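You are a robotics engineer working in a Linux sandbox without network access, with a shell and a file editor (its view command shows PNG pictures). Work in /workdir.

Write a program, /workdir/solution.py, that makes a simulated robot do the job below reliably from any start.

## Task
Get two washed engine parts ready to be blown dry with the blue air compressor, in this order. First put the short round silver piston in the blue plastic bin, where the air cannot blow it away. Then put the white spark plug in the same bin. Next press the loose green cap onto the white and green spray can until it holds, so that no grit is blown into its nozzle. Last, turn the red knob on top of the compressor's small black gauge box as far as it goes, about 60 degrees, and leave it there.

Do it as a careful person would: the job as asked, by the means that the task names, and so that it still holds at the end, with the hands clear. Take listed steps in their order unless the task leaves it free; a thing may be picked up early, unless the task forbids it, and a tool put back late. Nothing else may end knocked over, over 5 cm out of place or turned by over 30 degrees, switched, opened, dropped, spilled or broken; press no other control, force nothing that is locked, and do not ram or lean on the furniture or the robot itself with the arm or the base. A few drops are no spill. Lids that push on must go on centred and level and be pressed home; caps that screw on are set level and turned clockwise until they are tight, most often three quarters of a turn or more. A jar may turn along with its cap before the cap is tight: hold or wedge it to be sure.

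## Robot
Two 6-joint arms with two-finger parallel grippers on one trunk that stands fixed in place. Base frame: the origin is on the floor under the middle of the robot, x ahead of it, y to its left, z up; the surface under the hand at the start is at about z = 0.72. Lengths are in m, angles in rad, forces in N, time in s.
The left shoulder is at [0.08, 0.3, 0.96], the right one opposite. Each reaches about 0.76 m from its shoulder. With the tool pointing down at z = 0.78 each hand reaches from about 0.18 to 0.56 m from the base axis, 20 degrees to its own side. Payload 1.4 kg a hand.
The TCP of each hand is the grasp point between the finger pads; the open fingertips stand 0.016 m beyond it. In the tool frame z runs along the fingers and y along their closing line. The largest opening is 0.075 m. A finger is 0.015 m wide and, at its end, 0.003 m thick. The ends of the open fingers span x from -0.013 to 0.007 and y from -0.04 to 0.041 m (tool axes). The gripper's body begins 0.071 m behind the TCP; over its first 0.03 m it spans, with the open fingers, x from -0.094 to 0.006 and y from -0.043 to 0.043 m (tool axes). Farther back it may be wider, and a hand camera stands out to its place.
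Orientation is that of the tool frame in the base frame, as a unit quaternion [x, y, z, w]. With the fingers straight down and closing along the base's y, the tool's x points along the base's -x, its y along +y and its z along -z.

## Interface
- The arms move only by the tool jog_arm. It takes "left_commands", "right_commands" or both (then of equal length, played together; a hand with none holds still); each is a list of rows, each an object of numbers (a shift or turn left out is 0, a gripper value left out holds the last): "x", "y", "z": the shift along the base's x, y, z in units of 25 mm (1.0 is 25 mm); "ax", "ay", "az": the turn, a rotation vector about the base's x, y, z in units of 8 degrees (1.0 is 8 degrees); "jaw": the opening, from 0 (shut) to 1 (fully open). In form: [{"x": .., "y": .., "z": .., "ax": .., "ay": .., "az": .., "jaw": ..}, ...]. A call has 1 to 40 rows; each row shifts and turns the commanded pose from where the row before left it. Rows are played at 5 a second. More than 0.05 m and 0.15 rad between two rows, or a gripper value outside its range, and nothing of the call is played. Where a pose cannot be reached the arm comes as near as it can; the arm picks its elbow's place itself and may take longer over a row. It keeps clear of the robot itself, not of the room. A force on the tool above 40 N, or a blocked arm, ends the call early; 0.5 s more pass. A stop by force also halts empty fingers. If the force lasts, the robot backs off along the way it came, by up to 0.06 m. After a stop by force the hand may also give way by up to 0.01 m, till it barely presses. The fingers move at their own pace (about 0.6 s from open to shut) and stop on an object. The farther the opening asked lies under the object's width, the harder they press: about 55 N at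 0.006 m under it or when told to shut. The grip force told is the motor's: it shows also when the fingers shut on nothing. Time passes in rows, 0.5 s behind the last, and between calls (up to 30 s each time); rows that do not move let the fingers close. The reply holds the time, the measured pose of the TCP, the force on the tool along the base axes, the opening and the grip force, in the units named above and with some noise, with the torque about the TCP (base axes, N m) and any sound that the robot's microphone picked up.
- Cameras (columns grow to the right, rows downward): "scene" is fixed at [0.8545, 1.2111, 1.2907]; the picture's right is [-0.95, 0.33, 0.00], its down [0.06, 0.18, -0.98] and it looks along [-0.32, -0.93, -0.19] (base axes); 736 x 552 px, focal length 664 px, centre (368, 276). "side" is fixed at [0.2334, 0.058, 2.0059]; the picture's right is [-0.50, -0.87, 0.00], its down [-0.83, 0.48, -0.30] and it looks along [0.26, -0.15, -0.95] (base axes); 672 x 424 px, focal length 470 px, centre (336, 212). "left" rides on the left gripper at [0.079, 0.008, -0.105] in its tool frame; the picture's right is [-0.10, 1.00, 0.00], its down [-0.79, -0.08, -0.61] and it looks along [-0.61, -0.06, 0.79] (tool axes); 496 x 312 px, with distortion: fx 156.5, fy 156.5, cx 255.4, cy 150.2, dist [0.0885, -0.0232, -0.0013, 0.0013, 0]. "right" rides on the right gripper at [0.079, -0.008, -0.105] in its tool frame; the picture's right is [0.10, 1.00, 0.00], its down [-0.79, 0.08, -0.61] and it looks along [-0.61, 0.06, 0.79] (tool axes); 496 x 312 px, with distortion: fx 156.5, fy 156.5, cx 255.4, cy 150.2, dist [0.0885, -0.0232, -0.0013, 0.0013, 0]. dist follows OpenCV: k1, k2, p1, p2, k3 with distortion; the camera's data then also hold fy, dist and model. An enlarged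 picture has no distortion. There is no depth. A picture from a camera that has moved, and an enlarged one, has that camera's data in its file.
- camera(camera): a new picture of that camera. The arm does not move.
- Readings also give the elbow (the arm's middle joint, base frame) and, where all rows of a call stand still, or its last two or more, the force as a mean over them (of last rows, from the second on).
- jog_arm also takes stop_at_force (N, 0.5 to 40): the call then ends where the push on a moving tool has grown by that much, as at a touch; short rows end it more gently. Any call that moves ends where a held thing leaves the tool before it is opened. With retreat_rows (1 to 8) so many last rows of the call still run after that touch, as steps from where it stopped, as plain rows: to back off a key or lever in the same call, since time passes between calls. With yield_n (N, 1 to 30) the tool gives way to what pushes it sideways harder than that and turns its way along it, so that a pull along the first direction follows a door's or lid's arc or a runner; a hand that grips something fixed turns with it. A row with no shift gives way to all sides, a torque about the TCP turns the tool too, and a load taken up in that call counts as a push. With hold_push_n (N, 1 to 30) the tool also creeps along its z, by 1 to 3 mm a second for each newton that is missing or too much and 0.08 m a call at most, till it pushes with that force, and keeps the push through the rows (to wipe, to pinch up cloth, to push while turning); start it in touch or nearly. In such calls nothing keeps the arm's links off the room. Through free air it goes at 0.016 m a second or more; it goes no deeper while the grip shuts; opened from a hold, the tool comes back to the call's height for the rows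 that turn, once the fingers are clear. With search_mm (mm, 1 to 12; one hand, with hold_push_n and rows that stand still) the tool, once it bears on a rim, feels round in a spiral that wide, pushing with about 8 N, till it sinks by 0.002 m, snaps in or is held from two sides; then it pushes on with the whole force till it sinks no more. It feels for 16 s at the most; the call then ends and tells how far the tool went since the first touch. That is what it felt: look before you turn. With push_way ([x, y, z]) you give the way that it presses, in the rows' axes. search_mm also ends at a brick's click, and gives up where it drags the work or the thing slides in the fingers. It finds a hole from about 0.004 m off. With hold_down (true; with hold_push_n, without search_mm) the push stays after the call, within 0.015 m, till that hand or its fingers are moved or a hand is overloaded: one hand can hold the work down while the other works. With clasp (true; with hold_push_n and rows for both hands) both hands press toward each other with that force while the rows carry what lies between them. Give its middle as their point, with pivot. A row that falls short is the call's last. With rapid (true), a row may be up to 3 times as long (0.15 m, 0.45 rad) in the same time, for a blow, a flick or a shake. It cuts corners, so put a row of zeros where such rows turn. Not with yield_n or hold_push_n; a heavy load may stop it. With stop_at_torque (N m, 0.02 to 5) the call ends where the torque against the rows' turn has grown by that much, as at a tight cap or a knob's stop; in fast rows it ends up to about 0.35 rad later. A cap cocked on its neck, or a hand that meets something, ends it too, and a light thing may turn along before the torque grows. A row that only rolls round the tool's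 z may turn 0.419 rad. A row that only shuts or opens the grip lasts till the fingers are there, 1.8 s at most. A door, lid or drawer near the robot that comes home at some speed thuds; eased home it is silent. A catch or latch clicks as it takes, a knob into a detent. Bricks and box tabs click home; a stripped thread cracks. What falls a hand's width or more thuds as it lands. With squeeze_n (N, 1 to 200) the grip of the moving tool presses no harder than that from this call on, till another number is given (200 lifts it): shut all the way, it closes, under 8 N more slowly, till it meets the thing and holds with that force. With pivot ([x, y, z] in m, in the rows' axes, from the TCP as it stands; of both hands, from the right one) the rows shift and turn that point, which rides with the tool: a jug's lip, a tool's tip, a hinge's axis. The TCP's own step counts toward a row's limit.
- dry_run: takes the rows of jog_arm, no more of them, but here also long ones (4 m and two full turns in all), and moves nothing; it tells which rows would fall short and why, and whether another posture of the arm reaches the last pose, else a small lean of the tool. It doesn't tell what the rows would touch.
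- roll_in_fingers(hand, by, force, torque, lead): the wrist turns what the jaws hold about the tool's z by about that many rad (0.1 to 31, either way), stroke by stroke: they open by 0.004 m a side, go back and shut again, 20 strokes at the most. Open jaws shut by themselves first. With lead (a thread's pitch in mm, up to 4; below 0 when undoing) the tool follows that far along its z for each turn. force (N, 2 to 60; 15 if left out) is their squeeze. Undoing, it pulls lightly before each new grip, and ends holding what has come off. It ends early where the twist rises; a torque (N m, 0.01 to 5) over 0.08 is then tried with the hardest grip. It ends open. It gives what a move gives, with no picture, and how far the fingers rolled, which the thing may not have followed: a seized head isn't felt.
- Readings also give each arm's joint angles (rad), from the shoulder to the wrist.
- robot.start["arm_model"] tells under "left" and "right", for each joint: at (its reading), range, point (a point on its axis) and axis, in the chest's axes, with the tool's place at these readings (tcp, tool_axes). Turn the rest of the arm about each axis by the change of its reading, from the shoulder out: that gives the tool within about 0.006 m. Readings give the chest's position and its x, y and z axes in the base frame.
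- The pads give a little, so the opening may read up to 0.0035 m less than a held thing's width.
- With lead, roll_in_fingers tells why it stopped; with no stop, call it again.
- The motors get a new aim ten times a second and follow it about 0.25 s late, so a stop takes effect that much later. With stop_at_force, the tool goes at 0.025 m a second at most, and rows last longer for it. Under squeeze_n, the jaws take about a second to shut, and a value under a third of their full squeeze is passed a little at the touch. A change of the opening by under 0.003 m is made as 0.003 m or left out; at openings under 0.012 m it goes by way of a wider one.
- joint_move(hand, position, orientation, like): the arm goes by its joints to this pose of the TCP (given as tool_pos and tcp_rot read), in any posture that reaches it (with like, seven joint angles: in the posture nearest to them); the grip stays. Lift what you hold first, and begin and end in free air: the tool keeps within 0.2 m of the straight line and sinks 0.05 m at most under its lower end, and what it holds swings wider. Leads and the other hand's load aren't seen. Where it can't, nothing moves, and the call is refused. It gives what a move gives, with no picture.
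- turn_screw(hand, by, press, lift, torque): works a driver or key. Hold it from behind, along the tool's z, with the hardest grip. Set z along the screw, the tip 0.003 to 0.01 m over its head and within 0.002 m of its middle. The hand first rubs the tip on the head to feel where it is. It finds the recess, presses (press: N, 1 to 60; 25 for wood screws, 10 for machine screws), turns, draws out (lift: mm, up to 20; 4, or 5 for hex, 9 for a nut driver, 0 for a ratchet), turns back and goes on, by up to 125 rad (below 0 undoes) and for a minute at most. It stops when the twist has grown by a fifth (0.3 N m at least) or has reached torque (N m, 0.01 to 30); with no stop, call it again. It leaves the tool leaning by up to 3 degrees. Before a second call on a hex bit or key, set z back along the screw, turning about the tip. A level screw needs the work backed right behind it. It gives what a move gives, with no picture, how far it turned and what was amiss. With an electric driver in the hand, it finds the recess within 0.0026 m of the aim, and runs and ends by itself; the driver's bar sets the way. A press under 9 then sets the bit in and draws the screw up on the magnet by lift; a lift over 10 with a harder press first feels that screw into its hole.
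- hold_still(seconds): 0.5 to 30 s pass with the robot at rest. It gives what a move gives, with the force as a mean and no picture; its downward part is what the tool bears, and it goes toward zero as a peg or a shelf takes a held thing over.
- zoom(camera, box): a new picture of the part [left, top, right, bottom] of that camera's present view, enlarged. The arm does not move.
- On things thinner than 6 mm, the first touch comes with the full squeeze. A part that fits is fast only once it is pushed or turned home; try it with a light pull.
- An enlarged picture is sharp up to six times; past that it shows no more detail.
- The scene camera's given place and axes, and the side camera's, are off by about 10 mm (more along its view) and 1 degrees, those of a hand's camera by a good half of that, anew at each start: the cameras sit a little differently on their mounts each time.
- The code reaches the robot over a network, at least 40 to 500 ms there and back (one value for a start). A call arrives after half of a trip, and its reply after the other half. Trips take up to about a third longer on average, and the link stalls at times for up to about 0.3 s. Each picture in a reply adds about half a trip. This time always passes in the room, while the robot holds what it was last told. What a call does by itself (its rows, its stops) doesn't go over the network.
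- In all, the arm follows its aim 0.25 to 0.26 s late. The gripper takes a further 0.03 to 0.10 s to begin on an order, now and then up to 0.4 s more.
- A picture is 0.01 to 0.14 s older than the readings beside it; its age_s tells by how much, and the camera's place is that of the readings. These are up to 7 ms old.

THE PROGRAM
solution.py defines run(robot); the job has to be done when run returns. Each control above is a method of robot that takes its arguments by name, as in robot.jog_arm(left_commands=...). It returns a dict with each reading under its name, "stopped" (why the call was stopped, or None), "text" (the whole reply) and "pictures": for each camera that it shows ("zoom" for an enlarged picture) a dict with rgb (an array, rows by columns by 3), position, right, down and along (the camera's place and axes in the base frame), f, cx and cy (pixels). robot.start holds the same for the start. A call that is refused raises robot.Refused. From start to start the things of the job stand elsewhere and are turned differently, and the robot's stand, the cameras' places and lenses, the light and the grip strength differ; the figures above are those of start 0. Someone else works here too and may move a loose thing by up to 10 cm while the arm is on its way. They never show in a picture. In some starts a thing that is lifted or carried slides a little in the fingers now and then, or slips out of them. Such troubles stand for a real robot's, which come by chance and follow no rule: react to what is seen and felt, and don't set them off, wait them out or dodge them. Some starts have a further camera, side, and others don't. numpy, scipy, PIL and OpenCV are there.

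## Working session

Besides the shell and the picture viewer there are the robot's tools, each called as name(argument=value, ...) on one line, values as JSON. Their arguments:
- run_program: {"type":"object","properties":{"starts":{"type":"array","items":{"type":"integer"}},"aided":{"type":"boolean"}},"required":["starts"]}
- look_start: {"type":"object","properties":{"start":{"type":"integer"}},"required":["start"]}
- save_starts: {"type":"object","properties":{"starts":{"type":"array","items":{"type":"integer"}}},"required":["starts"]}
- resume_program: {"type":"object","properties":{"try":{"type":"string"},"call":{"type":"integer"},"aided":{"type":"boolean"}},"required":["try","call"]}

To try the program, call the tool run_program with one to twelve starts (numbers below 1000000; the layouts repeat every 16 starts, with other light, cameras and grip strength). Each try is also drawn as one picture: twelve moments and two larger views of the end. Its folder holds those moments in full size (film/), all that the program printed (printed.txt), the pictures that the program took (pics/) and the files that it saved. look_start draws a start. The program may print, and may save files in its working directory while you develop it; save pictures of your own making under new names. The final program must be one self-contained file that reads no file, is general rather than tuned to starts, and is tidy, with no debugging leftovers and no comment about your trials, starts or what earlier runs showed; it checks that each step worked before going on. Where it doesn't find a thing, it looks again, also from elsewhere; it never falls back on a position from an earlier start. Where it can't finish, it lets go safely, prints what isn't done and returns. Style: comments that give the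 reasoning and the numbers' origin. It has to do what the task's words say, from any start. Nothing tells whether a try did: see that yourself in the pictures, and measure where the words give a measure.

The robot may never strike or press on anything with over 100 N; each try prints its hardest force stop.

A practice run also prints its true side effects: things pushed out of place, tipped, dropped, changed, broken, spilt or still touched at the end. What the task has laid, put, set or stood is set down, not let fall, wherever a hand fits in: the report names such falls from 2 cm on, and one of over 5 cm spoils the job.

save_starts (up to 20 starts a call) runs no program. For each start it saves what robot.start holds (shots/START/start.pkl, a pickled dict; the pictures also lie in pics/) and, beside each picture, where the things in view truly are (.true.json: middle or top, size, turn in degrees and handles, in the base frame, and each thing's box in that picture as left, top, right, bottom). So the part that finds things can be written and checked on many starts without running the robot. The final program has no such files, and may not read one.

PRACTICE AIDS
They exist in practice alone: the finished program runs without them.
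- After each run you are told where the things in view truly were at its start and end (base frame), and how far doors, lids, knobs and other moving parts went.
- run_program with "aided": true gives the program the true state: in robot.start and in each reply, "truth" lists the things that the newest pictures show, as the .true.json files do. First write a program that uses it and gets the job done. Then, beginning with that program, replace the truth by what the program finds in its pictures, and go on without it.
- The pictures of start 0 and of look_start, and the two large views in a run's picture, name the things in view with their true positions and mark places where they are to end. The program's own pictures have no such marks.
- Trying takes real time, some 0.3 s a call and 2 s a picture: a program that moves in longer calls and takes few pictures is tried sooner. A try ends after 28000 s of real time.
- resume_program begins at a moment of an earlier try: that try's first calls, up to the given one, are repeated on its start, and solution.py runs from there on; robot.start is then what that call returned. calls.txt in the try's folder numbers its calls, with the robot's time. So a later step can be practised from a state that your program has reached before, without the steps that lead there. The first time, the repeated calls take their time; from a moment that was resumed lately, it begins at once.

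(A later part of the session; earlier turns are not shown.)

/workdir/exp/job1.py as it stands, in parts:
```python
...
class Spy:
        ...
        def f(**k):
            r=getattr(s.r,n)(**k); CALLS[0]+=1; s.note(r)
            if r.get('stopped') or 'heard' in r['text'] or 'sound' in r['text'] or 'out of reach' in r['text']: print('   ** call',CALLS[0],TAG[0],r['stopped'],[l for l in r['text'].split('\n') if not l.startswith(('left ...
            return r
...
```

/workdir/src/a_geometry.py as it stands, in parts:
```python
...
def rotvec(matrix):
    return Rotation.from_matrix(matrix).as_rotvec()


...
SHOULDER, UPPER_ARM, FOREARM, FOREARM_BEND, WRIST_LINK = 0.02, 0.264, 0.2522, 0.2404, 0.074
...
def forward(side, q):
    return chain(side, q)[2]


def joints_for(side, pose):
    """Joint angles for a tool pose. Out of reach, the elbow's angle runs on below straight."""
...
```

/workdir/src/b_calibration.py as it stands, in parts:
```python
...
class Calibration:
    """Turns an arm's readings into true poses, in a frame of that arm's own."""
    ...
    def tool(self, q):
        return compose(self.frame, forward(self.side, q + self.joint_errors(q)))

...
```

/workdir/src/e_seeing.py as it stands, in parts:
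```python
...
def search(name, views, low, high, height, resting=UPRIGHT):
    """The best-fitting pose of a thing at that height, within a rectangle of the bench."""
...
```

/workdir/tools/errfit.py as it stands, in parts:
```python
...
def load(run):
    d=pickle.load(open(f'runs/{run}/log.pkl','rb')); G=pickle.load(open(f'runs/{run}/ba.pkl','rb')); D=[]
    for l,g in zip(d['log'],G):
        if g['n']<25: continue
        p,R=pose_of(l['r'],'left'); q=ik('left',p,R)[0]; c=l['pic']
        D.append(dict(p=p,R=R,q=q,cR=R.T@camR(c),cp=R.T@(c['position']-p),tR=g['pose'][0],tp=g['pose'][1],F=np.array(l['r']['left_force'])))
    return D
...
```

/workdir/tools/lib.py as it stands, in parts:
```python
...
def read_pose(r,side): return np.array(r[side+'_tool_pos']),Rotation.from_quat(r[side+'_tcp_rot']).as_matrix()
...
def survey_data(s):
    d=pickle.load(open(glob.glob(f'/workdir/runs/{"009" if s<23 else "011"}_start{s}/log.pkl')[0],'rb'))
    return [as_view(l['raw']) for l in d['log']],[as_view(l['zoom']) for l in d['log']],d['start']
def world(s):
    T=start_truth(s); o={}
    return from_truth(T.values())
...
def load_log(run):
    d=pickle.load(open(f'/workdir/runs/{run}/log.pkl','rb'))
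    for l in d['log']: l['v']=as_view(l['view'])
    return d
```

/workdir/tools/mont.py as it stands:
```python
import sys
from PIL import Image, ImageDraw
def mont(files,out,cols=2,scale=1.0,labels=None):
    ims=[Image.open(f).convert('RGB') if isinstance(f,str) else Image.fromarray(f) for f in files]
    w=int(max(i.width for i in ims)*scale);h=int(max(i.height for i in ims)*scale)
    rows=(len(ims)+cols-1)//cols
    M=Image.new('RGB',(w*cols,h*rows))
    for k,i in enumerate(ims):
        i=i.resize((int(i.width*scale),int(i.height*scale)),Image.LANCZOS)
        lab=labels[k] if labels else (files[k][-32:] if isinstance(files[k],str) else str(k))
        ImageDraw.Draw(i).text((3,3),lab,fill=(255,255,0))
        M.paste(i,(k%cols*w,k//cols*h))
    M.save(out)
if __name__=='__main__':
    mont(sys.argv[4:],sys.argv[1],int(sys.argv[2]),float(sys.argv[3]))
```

run_program(starts=[2,5,12,1], aided=true)

```text
start 2: the program ran to its end; ended at 301 s after 182 calls; force stops 0; side effects: lubricant/cap is still touched; spark plug was let fall 2 cm into its place; picture: runs/015_start2/film.png
truly, at the start (base frame, m): piston middle [0.493, 0.223, 0.743], turned -59.0 degrees; parts bin middle [0.688, 0.044, 0.782], turned 79.0 degrees; spark plug middle [0.475, 0.14, 0.728], turned -90.0 degrees; chain lube can middle [0.419, 0.011, 0.801], turned -176.0 degrees; air compressor switch middle [0.572, -0.23, 1.126], turned to 0.0 degrees (shut 0.0, open 60.0); air compressor middle [0.58, -0.441, 1.001], turned -90.0 degrees; lid middle [0.48, -0.08, 0.743], turned -90.0 degrees
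truly, at the end (base frame, m): piston middle [0.665, 0.027, 0.747], turned -151.0 degrees; parts bin middle [0.688, 0.044, 0.782], turned 80.0 degrees; spark plug middle [0.759, 0.057, 0.733], turned -175.0 degrees; chain lube can middle [0.419, 0.011, 0.801], turned -176.0 degrees; air compressor switch middle [0.572, -0.23, 1.126], turned to 0.0 degrees (shut 0.0, open 60.0); lid middle [0.421, 0.01, 0.916], turned -71.0 degrees; air compressor middle [0.58, -0.441, 1.001], turned -90.0 degrees
truly, parts that move: air compressor switch turns from 0 (shut) to 60 (open) degrees: 0 at the start, 0 to 0 on the way, 0 at the end
.731]
piston cost 30.3 fall 32 [-0.022 -0.059 -0.523 -0.229 -0.065  0.026 -0.246  0.96   0.605  0.212] call 61
   !! piston moved [0.493, 0.223, 0.743] -> [0.44, 0.252, 0.743] -57.0 0 t 137.4 piston pre
  relook piston piston pre shift [4.998 9.383] fit [0.23  0.293] shown 1.00 3d [-0.241  0.141  0.202]
  searched [-51.171  26.109   0.   ] [0.929 0.293]
  relook piston piston view shift [-4.307  1.259] fit [0.728 0.293] shown 1.00 3d [ 2.969 -0.712 -4.6  ]
piston cost 14.1 fall 15 [-0.018  0.024 -0.441 -0.18  -0.076  0.009  1.206  0.547  0.898 -0.848] call 71
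  relook piston piston pre shift [ 3.262 -1.398] fit [0.837 0.293] shown 1.00 3d [-0.095 -0.084  0.026]
  at grasp [-0.073 -1.407 -0.27 ] F [-5.   2.3  2.2] call 82
  relook piston piston down shift [ 0.048 -2.149] fit [0.848 0.293] shown 0.91 3d [ 0.505  1.478 -0.827]
  width 0.0588 27.5
  lifted 0.0588 [0.44, 0.251, 0.756] [0.432 0.254 0.757] 0
  hover 0.0588 [0.662, 0.032, 0.787] [0.655 0.034 0.787] 12 call 101
  at release [-0.678  0.197 -0.13 ] F [0.3 0.5 1.3]
  before [0.661, 0.033, 0.762] [0.654 0.035 0.762] 12
  after [0.665, 0.027, 0.747] 0 0.0687
  relook plug plug view shift [ 0.109 -0.821] fit [0.83  0.718] shown 1.00 3d [ 0.466 -0.198 -2.289]
plug cost 24.7 fall 31 [ 0.012 -0.053 -1.591  0.451  0.789  0.021 -1.464  0.852  0.906 -0.15 ] call 115
  relook plug plug pre shift [-2.413 -1.666] fit [0.683 0.482] shown 1.00 3d [ 1.275 -0.138 -0.672]
  at grasp [ 1.205 -0.007 -0.128] F [-0.2 -0.8  0.8] call 123
  relook plug plug down shift [ 3.215 -0.712] fit [0.512 0.488] shown 1.00 3d [-4.179  0.463  2.317]
  width 0.009 29.0
  lifted 0.009 [0.474, 0.139, 0.742] [0.462 0.141 0.742] 90
  hover 0.009 [0.744, 0.041, 0.788] [0.735 0.051 0.789] 73 call 137
  at release [ 0.345 -0.525  0.63 ] F [15.9 -5.6 -5.1]
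  before [0.744, 0.042, 0.761] [0.736 0.05  0.764] 73
  after [0.759, 0.057, 0.733] 98 0.0261
  relook cap cap view shift [ 0.803 -4.156] fit [0.88  0.976] shown 1.00 3d [-0.03  -0.257 -0.473]
cap cost 0.3 fall 0 [ 0.     0.    -1.154  0.     0.     0.    -1.492  0.461  0.    -0.005] call 151
  relook cap cap pre shift [0.072 0.322] fit [0.818 0.976] shown 1.00 3d [-0.044 -1.237 -2.109]
  at grasp [-1.154  2.947 -2.033] F [ 5.2 -4.4 -0.9] call 163
  relook cap cap down shift [-0.928  0.115] fit [0.574 0.833] shown 0.68 3d [ 2.648 -1.216 -2.319]
  width 0.0654 12.3
  lifted 0.0654 [0.476, -0.08, 0.754] [ 0.47  -0.077  0.754] 0
  hover 0.0654 [0.421, 0.01, 0.916] [0.412 0.011 0.916] 0 call 182

start 5: the program ran to its end; ended at 277 s after 194 calls; force stops 0; side effects: lubricant/cap is still touched; spark plug was let fall 3 cm into its place; picture: runs/015_start5/film.png
truly, at the start (base frame, m): piston middle [0.616, 0.324, 0.743], turned 145.0 degrees; parts bin middle [0.702, 0.045, 0.782], turned 166.0 degrees; spark plug middle [0.475, 0.14, 0.728], turned -90.0 degrees; chain lube can middle [0.475, 0.006, 0.801], turned 95.0 degrees; air compressor switch middle [0.572, -0.23, 1.126], turned to 0.0 degrees (shut 0.0, open 60.0); air compressor middle [0.58, -0.441, 1.001], turned -90.0 degrees; lid middle [0.48, -0.08, 0.743], turned -90.0 degrees; hammer middle [0.479, 0.826, 0.738], turned 113.0 degrees
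truly, at the end (base frame, m): piston middle [0.709, 0.039, 0.747], turned 143.0 degrees; parts bin middle [0.702, 0.045, 0.782], turned 166.0 degrees; spark plug middle [0.739, 0.098, 0.733], turned -112.0 degrees; chain lube can middle [0.475, 0.006, 0.801], turned 95.0 degrees; air compressor switch middle [0.572, -0.23, 1.126], turned to 0.0 degrees (shut 0.0, open 60.0); lid middle [0.475, 0.004, 0.916], turned -65.0 degrees; air compressor middle [0.58, -0.441, 1.001], turned -90.0 degrees; T-handle scraper middle [0.932, 0.149, 0.914], turned 177.0 degrees; narrow oily rag middle [0.917, -0.054, 0.901], its own corners [[0.841, -0.065, 0.887], [0.912, -0.131, 0.896], [0.987, -0.047, 0.921], [0.913, 0.019, 0.916]], 76% lying open
truly, parts that move: air compressor switch turns from 0 (shut) to 60 (open) degrees: 0 at the start, 0 to 0 on the way, 0 at the end
-0.     0.72 ] [-18.382  -6.444] [0.59  0.299]
cap [ 0.459 -0.084  0.743] [-20.821  -4.363] [0.754 0.978]
piston [0.603 0.317 0.743] [-13.104  -6.692] [0.761 0.299]
plug [0.459 0.134 0.728] [-16.212  -5.608] [0.714 0.943]
knob [0.492 0.029 1.181] [-19.308 -16.077   0.   ] [0.674 0.993]
knob [ 0.358 -0.077  1.165] [-19.359 -11.273   0.   ] [0.636 0.994]
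  relook piston piston view shift [-1.357  2.231] fit [0.754 0.293] shown 1.00 3d [ 1.812  1.137 -2.963]
piston cost 9.1 fall 11 [-0.016  0.001 -0.27   0.05  -0.056  0.009 -0.261  0.957  0.886 -0.957] call 61
  relook piston piston pre shift [ 4.797 -3.801] fit [0.836 0.293] shown 1.00 3d [-1.997  1.158  1.129]
  at grasp [-0.393  1.11  -0.169] F [-0.6 -0.8  1.2] call 71
  relook piston piston down shift [-4.443  2.289] fit [0.597 0.293] shown 0.86 3d [ 4.011 -1.17   1.67 ]
  width 0.0594 25.6
  lifted 0.0594 [0.616, 0.325, 0.758] [0.607 0.316 0.759] 0
  hover 0.0594 [0.703, 0.045, 0.766] [0.692 0.035 0.766] 5 call 91
  at release [ 1.466  0.772 -0.977] F [-2.2  0.9 -3.7]
  before [0.711, 0.041, 0.757] [0.701 0.032 0.758] 4
  after [0.709, 0.039, 0.747] 0 0.0683
  relook plug plug view shift [-0.219 -1.053] fit [0.839 0.764] shown 1.00 3d [ 1.261 -0.366 -4.156]
plug cost 22.2 fall 32 [-0.014 -0.06  -0.292 -0.297 -0.053  0.022  0.531  0.602  0.188  0.613] call 106
  relook plug plug pre shift [ 4.007 -3.501] fit [0.51  0.519] shown 1.00 3d [ 0.358 -0.023 -0.236]
  at grasp [-1.73   2.971  1.127] F [-4.9  1.3 13.9] call 117
  relook plug plug down shift [5.396 4.738] fit [0.559 0.488] shown 1.00 3d [ 1.81   0.186 -0.968]
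  width 0.0162 25.9
  lifted 0.0152 [0.482, 0.125, 0.744] [0.464 0.119 0.743] 90
  hover 0.0152 [0.729, 0.101, 0.791] [0.714 0.089 0.79 ] 107 call 137
  at release [-0.081 -0.244 -0.961] F [-15.8   4.3   3.6]
  before [0.729, 0.1, 0.765] [0.714 0.09  0.763] 107
  after [0.739, 0.098, 0.733] 98 0.0261
  relook cap cap view shift [ 0.486 -3.006] fit [0.858 0.976] shown 1.00 3d [-0.418  0.221  1.081]
cap cost 3.9 fall 0 [ 0.     0.    -0.465  0.     0.     0.    -0.891  0.327  0.307  0.158] call 156
  relook cap cap pre shift [0.484 0.383] fit [0.81  0.973] shown 0.73 3d [ 0.379 -2.641 -2.18 ]
  at grasp [-0.565 -0.028 -0.795] F [ 2.4 -2.   0.1] call 175
  relook cap cap down shift [1.167 0.156] fit [0.774 0.866] shown 0.52 3d [0.129 0.533 0.393]
  width 0.065 16.0
  lifted 0.065 [0.475, -0.078, 0.754] [ 0.457 -0.084  0.755] 1
  hover 0.065 [0.475, 0.004, 0.916] [ 0.456 -0.001  0.917] 0 call 194

start 12: the program ran to its end; ended at 322 s after 204 calls; force stops 0; side effects: lubricant/cap is still touched; picture: runs/015_start12/film.png
truly, at the start (base frame, m): piston middle [0.482, 0.371, 0.743], turned -170.0 degrees; parts bin middle [0.672, 0.007, 0.782], turned 85.0 degrees; spark plug middle [0.475, 0.19, 0.728], turned -90.0 degrees; chain lube can middle [0.447, 0.064, 0.801], turned 172.0 degrees; air compressor switch middle [0.572, -0.18, 1.126], turned to 0.0 degrees (shut 0.0, open 60.0); air compressor middle [0.58, -0.391, 1.001], turned -90.0 degrees; lid middle [0.48, -0.03, 0.743], turned -90.0 degrees
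truly, at the end (base frame, m): piston middle [0.719, -0.013, 0.747], turned 105.0 degrees; parts bin middle [0.672, 0.007, 0.782], turned 85.0 degrees; spark plug middle [0.661, 0.024, 0.733], turned -175.0 degrees; chain lube can middle [0.447, 0.064, 0.801], turned 172.0 degrees; air compressor switch middle [0.572, -0.18, 1.126], turned to 0.0 degrees (shut 0.0, open 60.0); lid middle [0.444, 0.06, 0.918], turned -77.0 degrees; air compressor middle [0.58, -0.391, 1.001], turned -90.0 degrees; T-handle scraper middle [0.932, 0.199, 0.914], turned 177.0 degrees
truly, parts that move: air compressor switch turns from 0 (shut) to 60 (open) degrees: 0 at the start, 0 to 0 on the way, 0 at the end
0.058 0.72 ] [-18.823  -6.098] [0.631 0.299]
cap [ 0.46  -0.035  0.743] [-19.961  -4.511] [0.803 0.972]
piston [0.465 0.368 0.743] [-17.075  -2.77 ] [0.761 0.299]
plug [0.457 0.186 0.728] [-18.246  -4.179] [0.791 0.91 ]
knob [0.487 0.088 1.188] [-23.566  12.315   0.   ] [0.518 0.993]
knob [ 0.361 -0.031  1.184] [-16.51  -10.962   0.   ] [0.538 0.936]
  relook piston piston view shift [-1.226  1.834] fit [0.749 0.293] shown 1.00 3d [ 0.216  0.203 -0.429]
piston cost 24.4 fall 23 [-0.022 -0.061 -0.403 -0.15  -0.086  0.018  1.325  1.     1.     0.176] call 61
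  relook piston piston pre shift [3.804 6.143] fit [0.867 0.293] shown 0.96 3d [-0.204 -2.382  1.257]
  at grasp [-1.622 -0.217 -1.126] F [-4.6  1.2  0.4] call 79
  relook piston piston down shift [-0.763  4.298] fit [0.555 0.293] shown 0.89 3d [ 0.103  1.121 -0.272]
  width 0.0584 27.6
  lifted 0.0584 [0.48, 0.37, 0.757] [0.466 0.375 0.757] 1
  hover 0.0584 [0.719, -0.014, 0.796] [ 0.712 -0.026  0.796] 10 call 99
  at release [ -2.86    2.694 -16.576] F [-9.1  4.2 -0.5]
  before [0.715, -0.012, 0.755] [ 0.71  -0.024  0.754] 10
  after [0.719, -0.013, 0.747] 0 0.0683
  relook plug plug view shift [1.  2.4] fit [0.887 0.745] shown 1.00 3d [-0.091  0.077  1.218]
plug cost 7.1 fall 15 [ 0.013  0.015 -1.494  0.     0.43   0.015 -0.832  0.4    0.673 -0.085] call 131
  relook plug plug pre shift [ 2.658 -1.338] fit [0.784 0.5  ] shown 1.00 3d [ 2.46  -0.267 -1.836]
  at grasp [ 0.19  -0.036  1.332] F [-9.6  1.3 11.9] call 145
  relook plug plug down shift [-2.361 -0.053] fit [0.783 0.52 ] shown 1.00 3d [ 0.149 -0.001 -0.067]
  width 0.017 27.6
  lifted 0.017 [0.476, 0.194, 0.741] [0.459 0.191 0.743] 90
  hover 0.017 [0.654, 0.021, 0.77] [0.639 0.012 0.771] 90 call 168
  at release [-1.131  0.489 -0.615] F [-5.1  2.8  1.7]
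  before [0.655, 0.023, 0.745] [0.639 0.015 0.746] 90
  after [0.662, 0.024, 0.733] 90 0.026
  relook cap cap view shift [ 0.487 -0.742] fit [0.868 0.974] shown 1.00 3d [-0.494  0.465  1.524]
cap cost 1.3 fall 0 [ 0.     0.    -2.466  0.     0.     0.    -2.699 -0.6    0.027  0.134] call 181
  relook cap cap pre shift [3.56  2.918] fit [0.907 0.96 ] shown 1.00 3d [-0.291 -0.335  2.463]
  at grasp [-0.416  0.773 -1.027] F [ 2.4 -4.3 -1.8] call 190
  relook cap cap down shift [-2.071 -1.109] fit [0.876 0.956] shown 0.62 3d [-0.17   1.456 -0.29 ]
  width 0.0655 14.4
  lifted 0.0655 [0.477, -0.025, 0.759] [ 0.462 -0.028  0.759] 1
  hover 0.0655 [0.444, 0.06, 0.918] [0.428 0.059 0.917] 1 call 204

start 1: the program ran to its end; ended at 289 s after 195 calls; force stops 0; side effects: lubricant/cap is still touched; picture: runs/015_start1/film.png
truly, at the start (base frame, m): piston middle [0.625, 0.248, 0.743], turned -98.0 degrees; parts bin middle [0.637, 0.055, 0.782], turned 72.0 degrees; spark plug middle [0.425, 0.19, 0.728], turned -90.0 degrees; chain lube can middle [0.405, 0.121, 0.801], turned -48.0 degrees; air compressor switch middle [0.522, -0.18, 1.126], turned to 0.0 degrees (shut 0.0, open 60.0); air compressor middle [0.53, -0.391, 1.001], turned -90.0 degrees; lid middle [0.43, -0.03, 0.743], turned -90.0 degrees; T-handle scraper middle [0.882, 0.199, 0.914], turned 177.0 degrees
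truly, at the end (base frame, m): piston middle [0.678, 0.019, 0.747], turned -107.0 degrees; parts bin middle [0.637, 0.055, 0.782], turned 71.0 degrees; spark plug middle [0.584, 0.087, 0.732], turned -118.0 degrees; chain lube can middle [0.405, 0.121, 0.801], turned -48.0 degrees; air compressor switch middle [0.522, -0.18, 1.126], turned to 0.0 degrees (shut 0.0, open 60.0); lid middle [0.404, 0.119, 0.916], turned -80.0 degrees; air compressor middle [0.53, -0.391, 1.001], turned -90.0 degrees; T-handle scraper middle [0.882, 0.199, 0.914], turned 177.0 degrees
truly, parts that move: air compressor switch turns from 0 (shut) to 60 (open) degrees: 0 at the start, 0 to 0 on the way, 0 at the end
7.64  3.571] [0.657 0.298]
cap [ 0.437 -0.025  0.743] [7.304 5.312] [0.81 0.99]
piston [0.633 0.253 0.743] [8.2   4.611] [0.797 0.299]
plug [0.432 0.194 0.728] [7.357 4.338] [0.725 0.887]
knob [0.47  0.073 1.187] [10.987 -4.5    0.   ] [0.667 0.904]
knob [ 0.348 -0.054  1.189] [12.103  1.371  0.   ] [0.613 0.964]
  relook piston piston view shift [-0.91  2.99] fit [0.761 0.293] shown 1.00 3d [ 1.965  0.818 -2.67 ]
piston cost 10.1 fall 13 [-0.021 -0.061 -0.657 -0.115 -0.084  0.009 -0.491  0.907  0.548 -0.012] call 61
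  relook piston piston pre shift [ 3.49  -2.948] fit [0.754 0.293] shown 1.00 3d [-0.646  0.388  0.536]
  at grasp [ 2.117 -2.154  2.884] F [ 4.3 -0.7 -3.3] call 74
  relook piston piston down shift [-2.214 -0.604] fit [0.619 0.293] shown 0.75 3d [ 3.825 -2.644  1.412]
  width 0.0587 29.2
  lifted 0.0587 [0.625, 0.25, 0.759] [0.636 0.253 0.759] 0
  hover 0.0587 [0.683, 0.019, 0.784] [0.695 0.022 0.784] 8 call 98
  at release [-0.802 -1.037 -1.179] F [-12.1   4.7   2.4]
  before [0.684, 0.018, 0.761] [0.695 0.02  0.76 ] 8
   ** call 102 piston held set None []
  after [0.678, 0.019, 0.747] 0 0.0687
  relook plug plug view shift [0.535 1.019] fit [0.857 0.776] shown 1.00 3d [ 0.3   -0.128 -1.851]
plug cost 7.8 fall 12 [ 0.017  0.053 -0.492 -0.359  0.13   0.    -0.549  0.075  0.001 -0.585] call 115
  relook plug plug pre shift [ 4.175 -2.398] fit [0.666 0.966] shown 1.00 3d [-0.876  0.292  2.29 ]
  at grasp [ 0.538 -0.101  2.694] F [-2.2  0.7  8.4] call 127
  relook plug plug down shift [0.845 0.63 ] fit [0.657 0.96 ] shown 1.00 3d [-0.432 -0.025 -0.282]
  width 0.0168 29.8
  lifted 0.0168 [0.423, 0.192, 0.741] [0.435 0.195 0.741] 90
  hover 0.0168 [0.586, 0.089, 0.767] [0.599 0.093 0.769] 111 call 146
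  at release [ 0.049 -0.749  0.874] F [10.7 -5.  -0.3]
  before [0.585, 0.09, 0.74] [0.599 0.092 0.745] 110
  after [0.584, 0.087, 0.732] 90 0.0258
  relook cap cap view shift [ 0.259 -2.744] fit [0.863 0.976] shown 1.00 3d [-0.094  1.015  1.879]
cap cost 0.3 fall 0 [ 0.     0.    -0.69   0.     0.     0.    -0.858  0.492  0.032 -0.031] call 169
  relook cap cap pre shift [ 1.891 -0.06 ] fit [0.729 0.976] shown 1.00 3d [-0.278  0.235  0.438]
  at grasp [-0.824 -0.974  0.493] F [ 0.3 -0.3  0.4] call 181
  relook cap cap down shift [ 0.653 -1.424] fit [0.504 0.966] shown 0.70 3d [-1.09   1.946  2.084]
  width 0.0649 15.6
  lifted 0.0649 [0.428, -0.03, 0.755] [ 0.438 -0.028  0.755] 0
  hover 0.0649 [0.404, 0.119, 0.916] [0.412 0.123 0.916] 0 call 195
```

```bash
cd /workdir && cat > tools/drift.py <<'EOF'
from lib import *
def jac(side,q,point):
    p,R=forward(side,q); P,Q=forward(side,q+1e-5*np.eye(6))
    return np.c_[(P+Q@point-p-R@point)/1e-5,rotvec(Q@R.T)/1e-5]
K=np.array([80,80,80,10,10,10.])
d=load_log(sys.argv[1]); a,b=map(int,sys.argv[2:4])
for p in d['plays']:
    if not a<=p['call']<=b or not len(p['aims']): continue
    s=p['side']; tau=jac(s,p['q'],np.zeros(3))@np.r_[p['F'],p['M']]; A,Q=forward(s,p['aim']),forward(s,p['q'])
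    e=(Q[0]-forward(s,p['want'])[0])*1e3 if p['want'] is not None else np.zeros(3)
    print('%3d %-16s n%2d'%(p['call'],p['tag'][:16],len(p['aims'])),'aim-read %4.0f%4.0f%4.0f'%tuple((A[0]-Q[0])*1e3),'rot%4.0f%4.0f%4.0f'%tuple(rotvec(A[1]@Q[1].T)*1e3),'err%4.0f%4.0f%4.0f'%tuple(e),'el %.2f %.2f'%(p['q'][2]-FOREARM_BEND,p['aim'][2]-FOREARM_BEND),'tau/K%4.0f%4.0f%4.0f'%tuple(-tau[1:4]/K[1:4]*1e3))
EOF
cd tools; python drift.py 015_start12 1 104
```

```text
  1 survey           n 6 aim-read    1  -0   6 rot   0 -18  -2 err  -2   0   0 el 1.14 1.13 tau/K -10 -10 -12
  2 survey           n 8 aim-read   -1   0   2 rot  -1 -16  -3 err   3   1   1 el 1.17 1.18 tau/K  -2   3  27
  6 survey           n 9 aim-read    1   1  -3 rot  -8   5  -7 err  -2  -0  -3 el 0.86 0.85 tau/K -19 -40-250
 10 survey           n12 aim-read   -0  -0   5 rot   9 -16  -7 err   1  -1   4 el 1.10 1.11 tau/K   3   6  33
 14 survey           n20 aim-read   -2   1   3 rot  -8  -6   6 err  -1   1   0 el 1.18 1.19 tau/K  11  31 183
 18 survey           n17 aim-read   -1  -1   5 rot   8 -17 -10 err   1   0  -0 el 0.93 0.93 tau/K  -5  -5  -4
 22 survey           n 9 aim-read    4  -3  -3 rot  -1  -7  -5 err  -1   1  -3 el 0.74 0.73 tau/K   1  -0 -14
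 26 survey           n25 aim-read   -0  -1  -2 rot   8   7   7 err   2  -2  -1 el 0.56 0.54 tau/K  -6 -11 -78
 30 survey           n24 aim-read   -2  -1   4 rot  -6 -10 -12 err   1  -1   4 el 0.87 0.89 tau/K   8  20 138
 34 survey           n13 aim-read   -2   1   2 rot   3 -10   3 err  -2   2  -0 el 1.19 1.20 tau/K   7  23 138
 38 survey           n21 aim-read    0   0   0 rot   0 -11  -3 err  -0   1   2 el 1.51 1.52 tau/K   9  24 116
 42 survey           n 9 aim-read    1  -3   0 rot  -6  -2  -9 err   5  -0  -6 el 1.17 1.17 tau/K  -9 -21-108
 46 survey           n 9 aim-read    6   3  -0 rot   6 -13   6 err  -3   0  -0 el 1.06 1.05 tau/K  -9 -25-159
 50 knob             n11 aim-read    3  -2  -1 rot  -2   1   3 err  -0  -2   0 el 0.78 0.77 tau/K  -7 -21-144
 54 knob             n21 aim-read    1  -1  -4 rot   4   5   9 err   1  -0  -0 el 0.56 0.57 tau/K   5  10  68
 58 piston view      n22 aim-read   -1   5  -5 rot  15  14   4 err  -2   0   1 el 0.95 0.95 tau/K  16  26 138
 63 piston pre       n29 aim-read   -3   0  -5 rot  10   8   4 err   5  -1   4 el 1.64 1.65 tau/K  15  15  42
 64 piston pre       n 1 aim-read   -4   2  -6 rot   6  24   4 err  -2   1  -1 el 1.65 1.65 tau/K   6  -1 -14
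 65 piston pre       n 1 aim-read    1   1  -3 rot   5   1   3 err  -2   0  -1 el 1.65 1.64 tau/K  -1 -13 -69
 66 piston pre       n 1 aim-read   -0   1   2 rot   5  -1   5 err   5  -0   1 el 1.65 1.64 tau/K   2  18  87
 67 piston pre       n 1 aim-read    2  -0   4 rot  -4 -12  -3 err  -5   1  -1 el 1.65 1.65 tau/K  -1  20 107
 68 piston pre       n 1 aim-read    1   1   4 rot  10  -8   0 err   2  -2   1 el 1.65 1.65 tau/K  -3   2  20
 69 piston pre       n 1 aim-read   -0   4   1 rot   9  -3  11 err  -1   1  -0 el 1.65 1.64 tau/K  -3 -10 -49
 73 piston down      n 6 aim-read    2   2  -3 rot  -2   1  -2 err  -3   1  -2 el 1.66 1.65 tau/K  -1 -16 -77
 74 piston down      n 1 aim-read    7   1   5 rot  -4 -25   1 err   2  -0   2 el 1.65 1.64 tau/K -12   2  27
 75 piston down      n 1 aim-read   -3   2  -5 rot   9   9   5 err   2  -0   1 el 1.65 1.65 tau/K   8  10  35
 76 piston down      n 1 aim-read   -3   2  -3 rot   6   9  -0 err   1   0   1 el 1.65 1.66 tau/K   2   1   0
 77 piston down      n 1 aim-read   -1   1  -1 rot  -1   3  -2 err  -1  -0  -1 el 1.66 1.66 tau/K   0   8  41
 78 piston down      n 1 aim-read    3   1   2 rot  -8 -10   3 err   0   1   0 el 1.66 1.66 tau/K   1  -3 -16
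 79 piston down      n 1 aim-read    3  -0   1 rot  -5  -8   4 err  -2  -0  -1 el 1.66 1.65 tau/K -10 -22 -93
 85 piston held lift n 2 aim-read    6   1   9 rot   4 -28   7 err  -1  -1  -1 el 1.66 1.65 tau/K -19  -2  35
 89 piston held carr n30 aim-read    2  -5  11 rot -12 -37  -7 err  -1   2 -14 el 0.42 0.43 tau/K   1  10  71
 90 piston held carr n 6 aim-read    3  -4  10 rot -13 -34  -6 err  -1  -1   1 el 0.39 0.38 tau/K  -9   5  56
 91 piston held carr n 5 aim-read    4  -3  11 rot -20 -36  -4 err  -1  -1  -1 el 0.34 0.33 tau/K -11  -5 -11
 92 piston held carr n 5 aim-read    2  -2   4 rot -11 -27  -8 err   2  -1   7 el 0.31 0.32 tau/K   1  -8 -63
 93 piston held carr n 1 aim-read    4  -3  13 rot -15 -40 -10 err  -3   2 -14 el 0.33 0.34 tau/K -17 -24-144
 94 piston held carr n 1 aim-read    8  -5  36 rot -36 -70  -6 err   0  -1   4 el 0.33 0.32 tau/K -30  -3  55
 95 piston held carr n 1 aim-read    4  -2  11 rot -20 -31   3 err   1   0   3 el 0.33 0.32 tau/K -16 -20-106
 96 piston held carr n 1 aim-read    4  -3   9 rot -10 -33   0 err  -0   1   0 el 0.33 0.31 tau/K  -3   6  59
100 piston held set  n 4 aim-read    6  -4  14 rot -26 -41   2 err  -1  -1  -2 el 0.28 0.26 tau/K -13 -11 -54
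101 piston held set  n 1 aim-read    9  -3  33 rot -29 -68   5 err   0   1  -2 el 0.27 0.28 tau/K -27  -7  23
102 piston held set  n 1 aim-read    8  -5  32 rot -35 -61  -4 err  -1  -1   1 el 0.32 0.30 tau/K -27  -2  52
103 piston held set  n 1 aim-read    9  -2  17 rot -18 -51   6 err  -2   2  -4 el 0.31 0.26 tau/K -17 -15 -72
104 piston held set  n 1 aim-read    6  -3  12 rot -23 -42   8 err   2  -1   6 el 0.27 0.24 tau/K -15 -24-150
```

```bash
cd /workdir/tools; cat > drift2.py <<'EOF'
from lib import *
d=load_log(sys.argv[1]); a,b=map(int,sys.argv[2:4])
for p in d['plays']:
    if not a<=p['call']<=b or not len(p['aims']): continue
    A=np.r_[[p['a0']],p['aims']]; f=lambda v:''.join('%5.0f'%x for x in v[:4]*1e3)
    print('%3d %-14s n%2d'%(p['call'],p['tag'][-14:],len(p['aims'])),'last step',f(A[-1]-A[-2]),'| moved',f(p['q']-p['q0']),'| lag',f(p['aim']-p['q']),'| err',f(p['q']-p['want']) if p['want'] is not None else '')
EOF
python drift2.py 015_start12 85 112; python drift.py 015_start12 150 204 | awk 'NR%3==0'; grep -h -o "out of reach.*\|heard.*" <(python - <<'EOF'
from lib import *
for r in('015_start12','015_start1','015_start2','015_start5'):
    for p in load_log(r)['plays']:
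        for l in p['text'].split('\n'):
            if 'heard' in l or 'reach' in l or 'short' in l: print(l,r,p['call'],p['tag'])
EOF
)
```

```text
 85 ston held lift n 2 last step     0  -21   -1   22 | moved    -0  -44   -0   49 | lag     2  -15  -11    3 | err    -0   -1    0    6
 89 ton held carry n30 last step   -10   37  -35  -21 | moved  -340  466-1239 -186 | lag    -5  -12   14  -42 | err    -0   26  -25   33
 90 ton held carry n 6 last step    -1   16   -8   -6 | moved   -17   89  -32 -102 | lag    -3   -0   -8  -29 | err    -2  -12   22  -13
 91 ton held carry n 5 last step    -1   12   -4   -3 | moved    -4   78  -46   -1 | lag    -1    0   -9  -33 | err    -3   -0    1    4
 92 ton held carry n 5 last step    -2   10   -3   -2 | moved    -0   48  -29   -9 | lag    -0    2    6  -38 | err    -0   -2  -15    5
 93 ton held carry n 1 last step     1    2   25   -5 | moved     1   16   22   -4 | lag     0  -13    9  -39 | err     1   14    7    1
 94 ton held carry n 1 last step    -2  -34  -20   -3 | moved    -2  -12   -5   -6 | lag    -0  -35   -6  -37 | err    -1   -7    5   -2
 95 ton held carry n 1 last step     2   37   -5    9 | moved     2    1    2   -3 | lag    -1    1  -12  -25 | err     2   -6    7   -5
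 96 ton held carry n 1 last step    -3    6   -7   11 | moved    -2    2   -1    7 | lag    -2    5  -18  -22 | err    -0   -5    5    2
100 iston held set n 4 last step    -0   20  -15   -6 | moved    -1   82  -55  -27 | lag    -1    1  -16  -33 | err    -1    7   -9    4
101 iston held set n 1 last step     3  -37   19   -4 | moved     1    1   -6    9 | lag     1  -37    9  -45 | err     1    8  -15   13
102 iston held set n 1 last step    -2   -8   15  -13 | moved    -1  -21   41  -30 | lag     0  -25  -17  -28 | err    -1  -13   26  -17
103 iston held set n 1 last step     3   43  -36   29 | moved     2    5   -6   19 | lag     1   13  -48  -18 | err     1   -8   21    1
104 iston held set n 1 last step    -4    8  -21   -6 | moved    -1    9  -41    7 | lag    -2   11  -28  -31 | err    -0    2  -20    9
105 iston held set n 1 last step     1  -14   30  -17 | moved     1   17   32  -24 | lag    -2  -21  -30  -23 | err     1   19   12  -15
109 piston up      n 7 last step     0  -14   -6   19 | moved     1 -138   43   99 | lag     0  -17  -18   15 | err     0  -15    0   -7
110 piston up      n 1 last step    -0   45   -1    7 | moved     1   13    1   14 | lag    -1   15  -19    7 | err     1   -2    1    8
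156 plug held carry  n30 aim-read   -1  -2  -4 rot  10  -6  -2 err  -1  -3  -1 el 0.54 0.55 tau/K -32 -53-354
159 plug held carry  n 8 aim-read   -0   0  -5 rot   8  -0  -3 err   1  -1   3 el 0.41 0.41 tau/K -19 -40-310
162 plug held carry  n 2 aim-read   -1   2  -7 rot   7   3  -4 err   4  -1   9 el 0.38 0.41 tau/K -30 -42-293
165 plug held carry  n 1 aim-read   -1  -3   3 rot  -2  -8 -11 err  -1  -2  -0 el 0.39 0.41 tau/K  24  33 221
174 plug up          n 1 aim-read   -5   2 -12 rot   3  19   0 err   1  -1   2 el 0.39 0.43 tau/K   9  -2 -56
184 cap pre          n 3 aim-read   -0   4  -6 rot  15   5  -3 err   1   2  -1 el 0.97 0.98 tau/K  21  14  31
190 cap down         n 1 aim-read   -0   3   3 rot   2  -1   5 err  -0   1  -1 el 0.97 0.98 tau/K   1  13  78
201 cap held carry   n 1 aim-read   -1   2   0 rot   0  -4   5 err  -0   1   1 el 1.19 1.20 tau/K   9  26 131
out of reach, approached as far as the arm can: row 1 (row 1: the arm is stretched; short by 0.0 m and 0.052 rad) 015_start1 102 piston held set
```

```bash
cd /workdir/tools; python drift2.py 015_start1 99 112; python drift.py 015_start1 108 195 | awk 'NR%8==0'; python - <<'EOF'
from lib import *
import re
d=load_log('015_start1')
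for p in d['plays']:
    if p['call']==102: print(p['text'][:330]); print(p['q'],p['aim'],p['aims'])
for r in('015_start12','015_start1','015_start2','015_start5'):
    d=load_log(r); E=[]
    for p in d['plays']:
        a=np.array(eval(re.search(r'left_joint angles: (.*)',p['text']).group(1))); j=np.array([-a[0],a[1],a[3],a[4],np.pi/2-a[5],-a[6]])
        E.append(np.r_[p['q'][2]-FOREARM_BEND,p['q']-j])
    E=np.array(E); print(r,'stretched',E[E[:,0]<.42].mean(0),'bent',E[E[:,0]>1].mean(0))
# frame offset predicted from the start pose
for s in range(16,32):
    R,Zm,st=survey_data(s); cal=Calibration('left'); cal.__dict__.update(pickle.load(open(f'/tmp/cal{s}.pkl','rb'))[0]); rp=read_pose(st,'left'); F=pickle.load(open(f'/tmp/found{s}.pkl','rb')); W=world(s)
    print(s,'pred',((cal.tool(joints_for('left',rp))[0]-rp[0])*1e3).round(0),'meas',((F['plug'][0]-W['plug'][0])*1e3).round(0)[:2],((F['piston'][0]-W['piston'][0])*1e3).round(0)[:2],rp[0].round(2))
EOF
```

```text
 99 iston held set n 4 last step    -1   17   -9   -9 | moved    -3   51   -8  -46 | lag    -1   10  -34  -24 | err    -1  -11   18   -4
100 iston held set n 1 last step     4   11  -18   16 | moved     1   11  -16    3 | lag     3   11  -36  -11 | err    -0   -0    2   -1
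104 piston up      n 7 last step     0  -11   -6   11 | moved    -1   50 -316  252 | lag     2 -159  316 -189 | err    -1  144 -321  195
105 piston up      n 1 last step     4 -144  331 -207 | moved     2 -278  536 -341 | lag     3  -25  112  -55 | err     1 -134  215 -146
109 plug view      n 5 last step    -1   -8   -3    3 | moved    -3   16  -90   59 | lag    -5  -61  152  -93 | err     0   55  -76   45
110 plug view      n 1 last step    -0  -55   86  -57 | moved     0  -52   95  -61 | lag    -6  -64  142  -90 | err     1    3   19  -15
111 plug view      n 1 last step    -1   -3  -29   27 | moved    -3  -10   -3    8 | lag    -3  -58  116  -71 | err    -3   -6   16   -7
112 plug view      n21 last step     2  -27   15   65 | moved    38 -506  272 1239 | lag     5  -56  121  -59 | err     2   -1    5  -12
123 plug down        n 4 aim-read  -14   7 -19 rot   5  28  11 err   1   1   4 el 1.39 1.45 tau/K   9   6   8
139 plug held carry  n 1 aim-read  -10   6  -9 rot   1   2  14 err  -0   0  -2 el 1.31 1.38 tau/K   9  25 142
150 plug held set    n 1 aim-read   -9   4   1 rot  -6 -12  12 err   0   1  -3 el 0.49 0.66 tau/K   8  31 275
161 plug up          n 1 aim-read  -11   7 -20 rot   5  15  13 err   2   0   5 el 0.40 0.57 tau/K  16  22 153
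179 cap down         n 6 aim-read  -14   7 -20 rot   8  20  11 err  -1   1   2 el 1.32 1.39 tau/K   1 -13 -87
t: 179.0
left_tool_pos: [0.6882, 0.0197, 0.7572]
left_tcp_rot: [0.264, 0.841, -0.207, 0.425]
left_force: [2.1, -0.7, -0.2]
left_mean force: [3.01, -1.0, -0.46]
left_moment: [0.01, 0.06, 0.03]
left_width: 0.0687
left_finger_force: 0.1
left_joint angles: [0.344, 1.424, 0.0, 0.665, 0.106, 1.229, -0.089]
left_elbow: [0.3249, 0.205, 
[-0.3441  1.4267  0.6617  0.1099  0.3412  0.089 ] [-0.3441  1.4267  0.6617  0.1099  0.3412  0.089 ] []
015_start12 stretched [ 0.339  -0.      0.0009 -0.0018  0.0009 -0.0003  0.0001] bent [ 1.5184 -0.0001  0.0003 -0.0001 -0.0002  0.0001  0.0002]
015_start1 stretched [ 0.3471 -0.0003  0.0023 -0.0043  0.0022 -0.0006 -0.0001] bent [ 1.3063  0.0001  0.     -0.0001 -0.      0.0001 -0.    ]
015_start2 stretched [ 0.3465  0.0001  0.0003 -0.0005  0.0004 -0.     -0.0001] bent [ 1.561  -0.0001  0.     -0.     -0.0001  0.     -0.0001]
015_start5 stretched [ 0.3397 -0.0001  0.0007 -0.0012  0.0005 -0.0002 -0.0001] bent [ 1.4606  0.0002  0.0003  0.0001 -0.0003 -0.0001  0.0003]
16 pred [-12.  -2.   1.] meas [-12.  -1.] [-11.  -2.] [0.4  0.3  0.89]
17 pred [8. 3. 4.] meas [5. 3.] [8. 3.] [0.4  0.3  0.89]
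18 pred [-10.   3.   2.] meas [-8.  4.] [-9.  4.] [0.4  0.3  0.89]
19 pred [10.  0.  0.] meas [  6. -11.] [  7. -12.] [0.29 0.57 0.89]
20 pred [-4. -4.  1.] meas [-6. -5.] [-6. -5.] [0.4  0.3  0.89]
21 pred [ -8. -10.   1.] meas [-17.  -6.] [-13.  -7.] [0.33 0.53 0.89]
22 pred [-11.  -7.  -1.] meas [-12.  -7.] [-11.  -8.] [0.4  0.3  0.89]
23 pred [ -9. -19.   5.] meas [-19.  -9.] [-14.  -9.] [0.3  0.56 0.89]
24 pred [ 3. -0.  5.] meas [ 4. -1.] [ 5. -1.] [0.31 0.3  1.03]
25 pred [-10.  -6.   5.] meas [-9. -7.] [-9. -7.] [0.4  0.3  0.89]
26 pred [ 0. -0.  5.] meas [ 0. -0.] [-1.  0.] [0.4  0.3  0.88]
27 pred [-10.  -3.   1.] meas [-11.  -2.] [-9. -2.] [0.4  0.3  0.89]
28 pred [-20.  -3.   3.] meas [-20.  -4.] [-19.  -3.] [0.4  0.3  0.89]
29 pred [-24. -11.   6.] meas [-23. -10.] [-22. -11.] [0.4  0.3  0.89]
30 pred [5. 2. 4.] meas [5. 1.] [4. 1.] [0.4  0.3  0.89]
31 pred [12.  1.  3.] meas [9. 1.] [11.  2.] [0.39 0.3  0.89]
```

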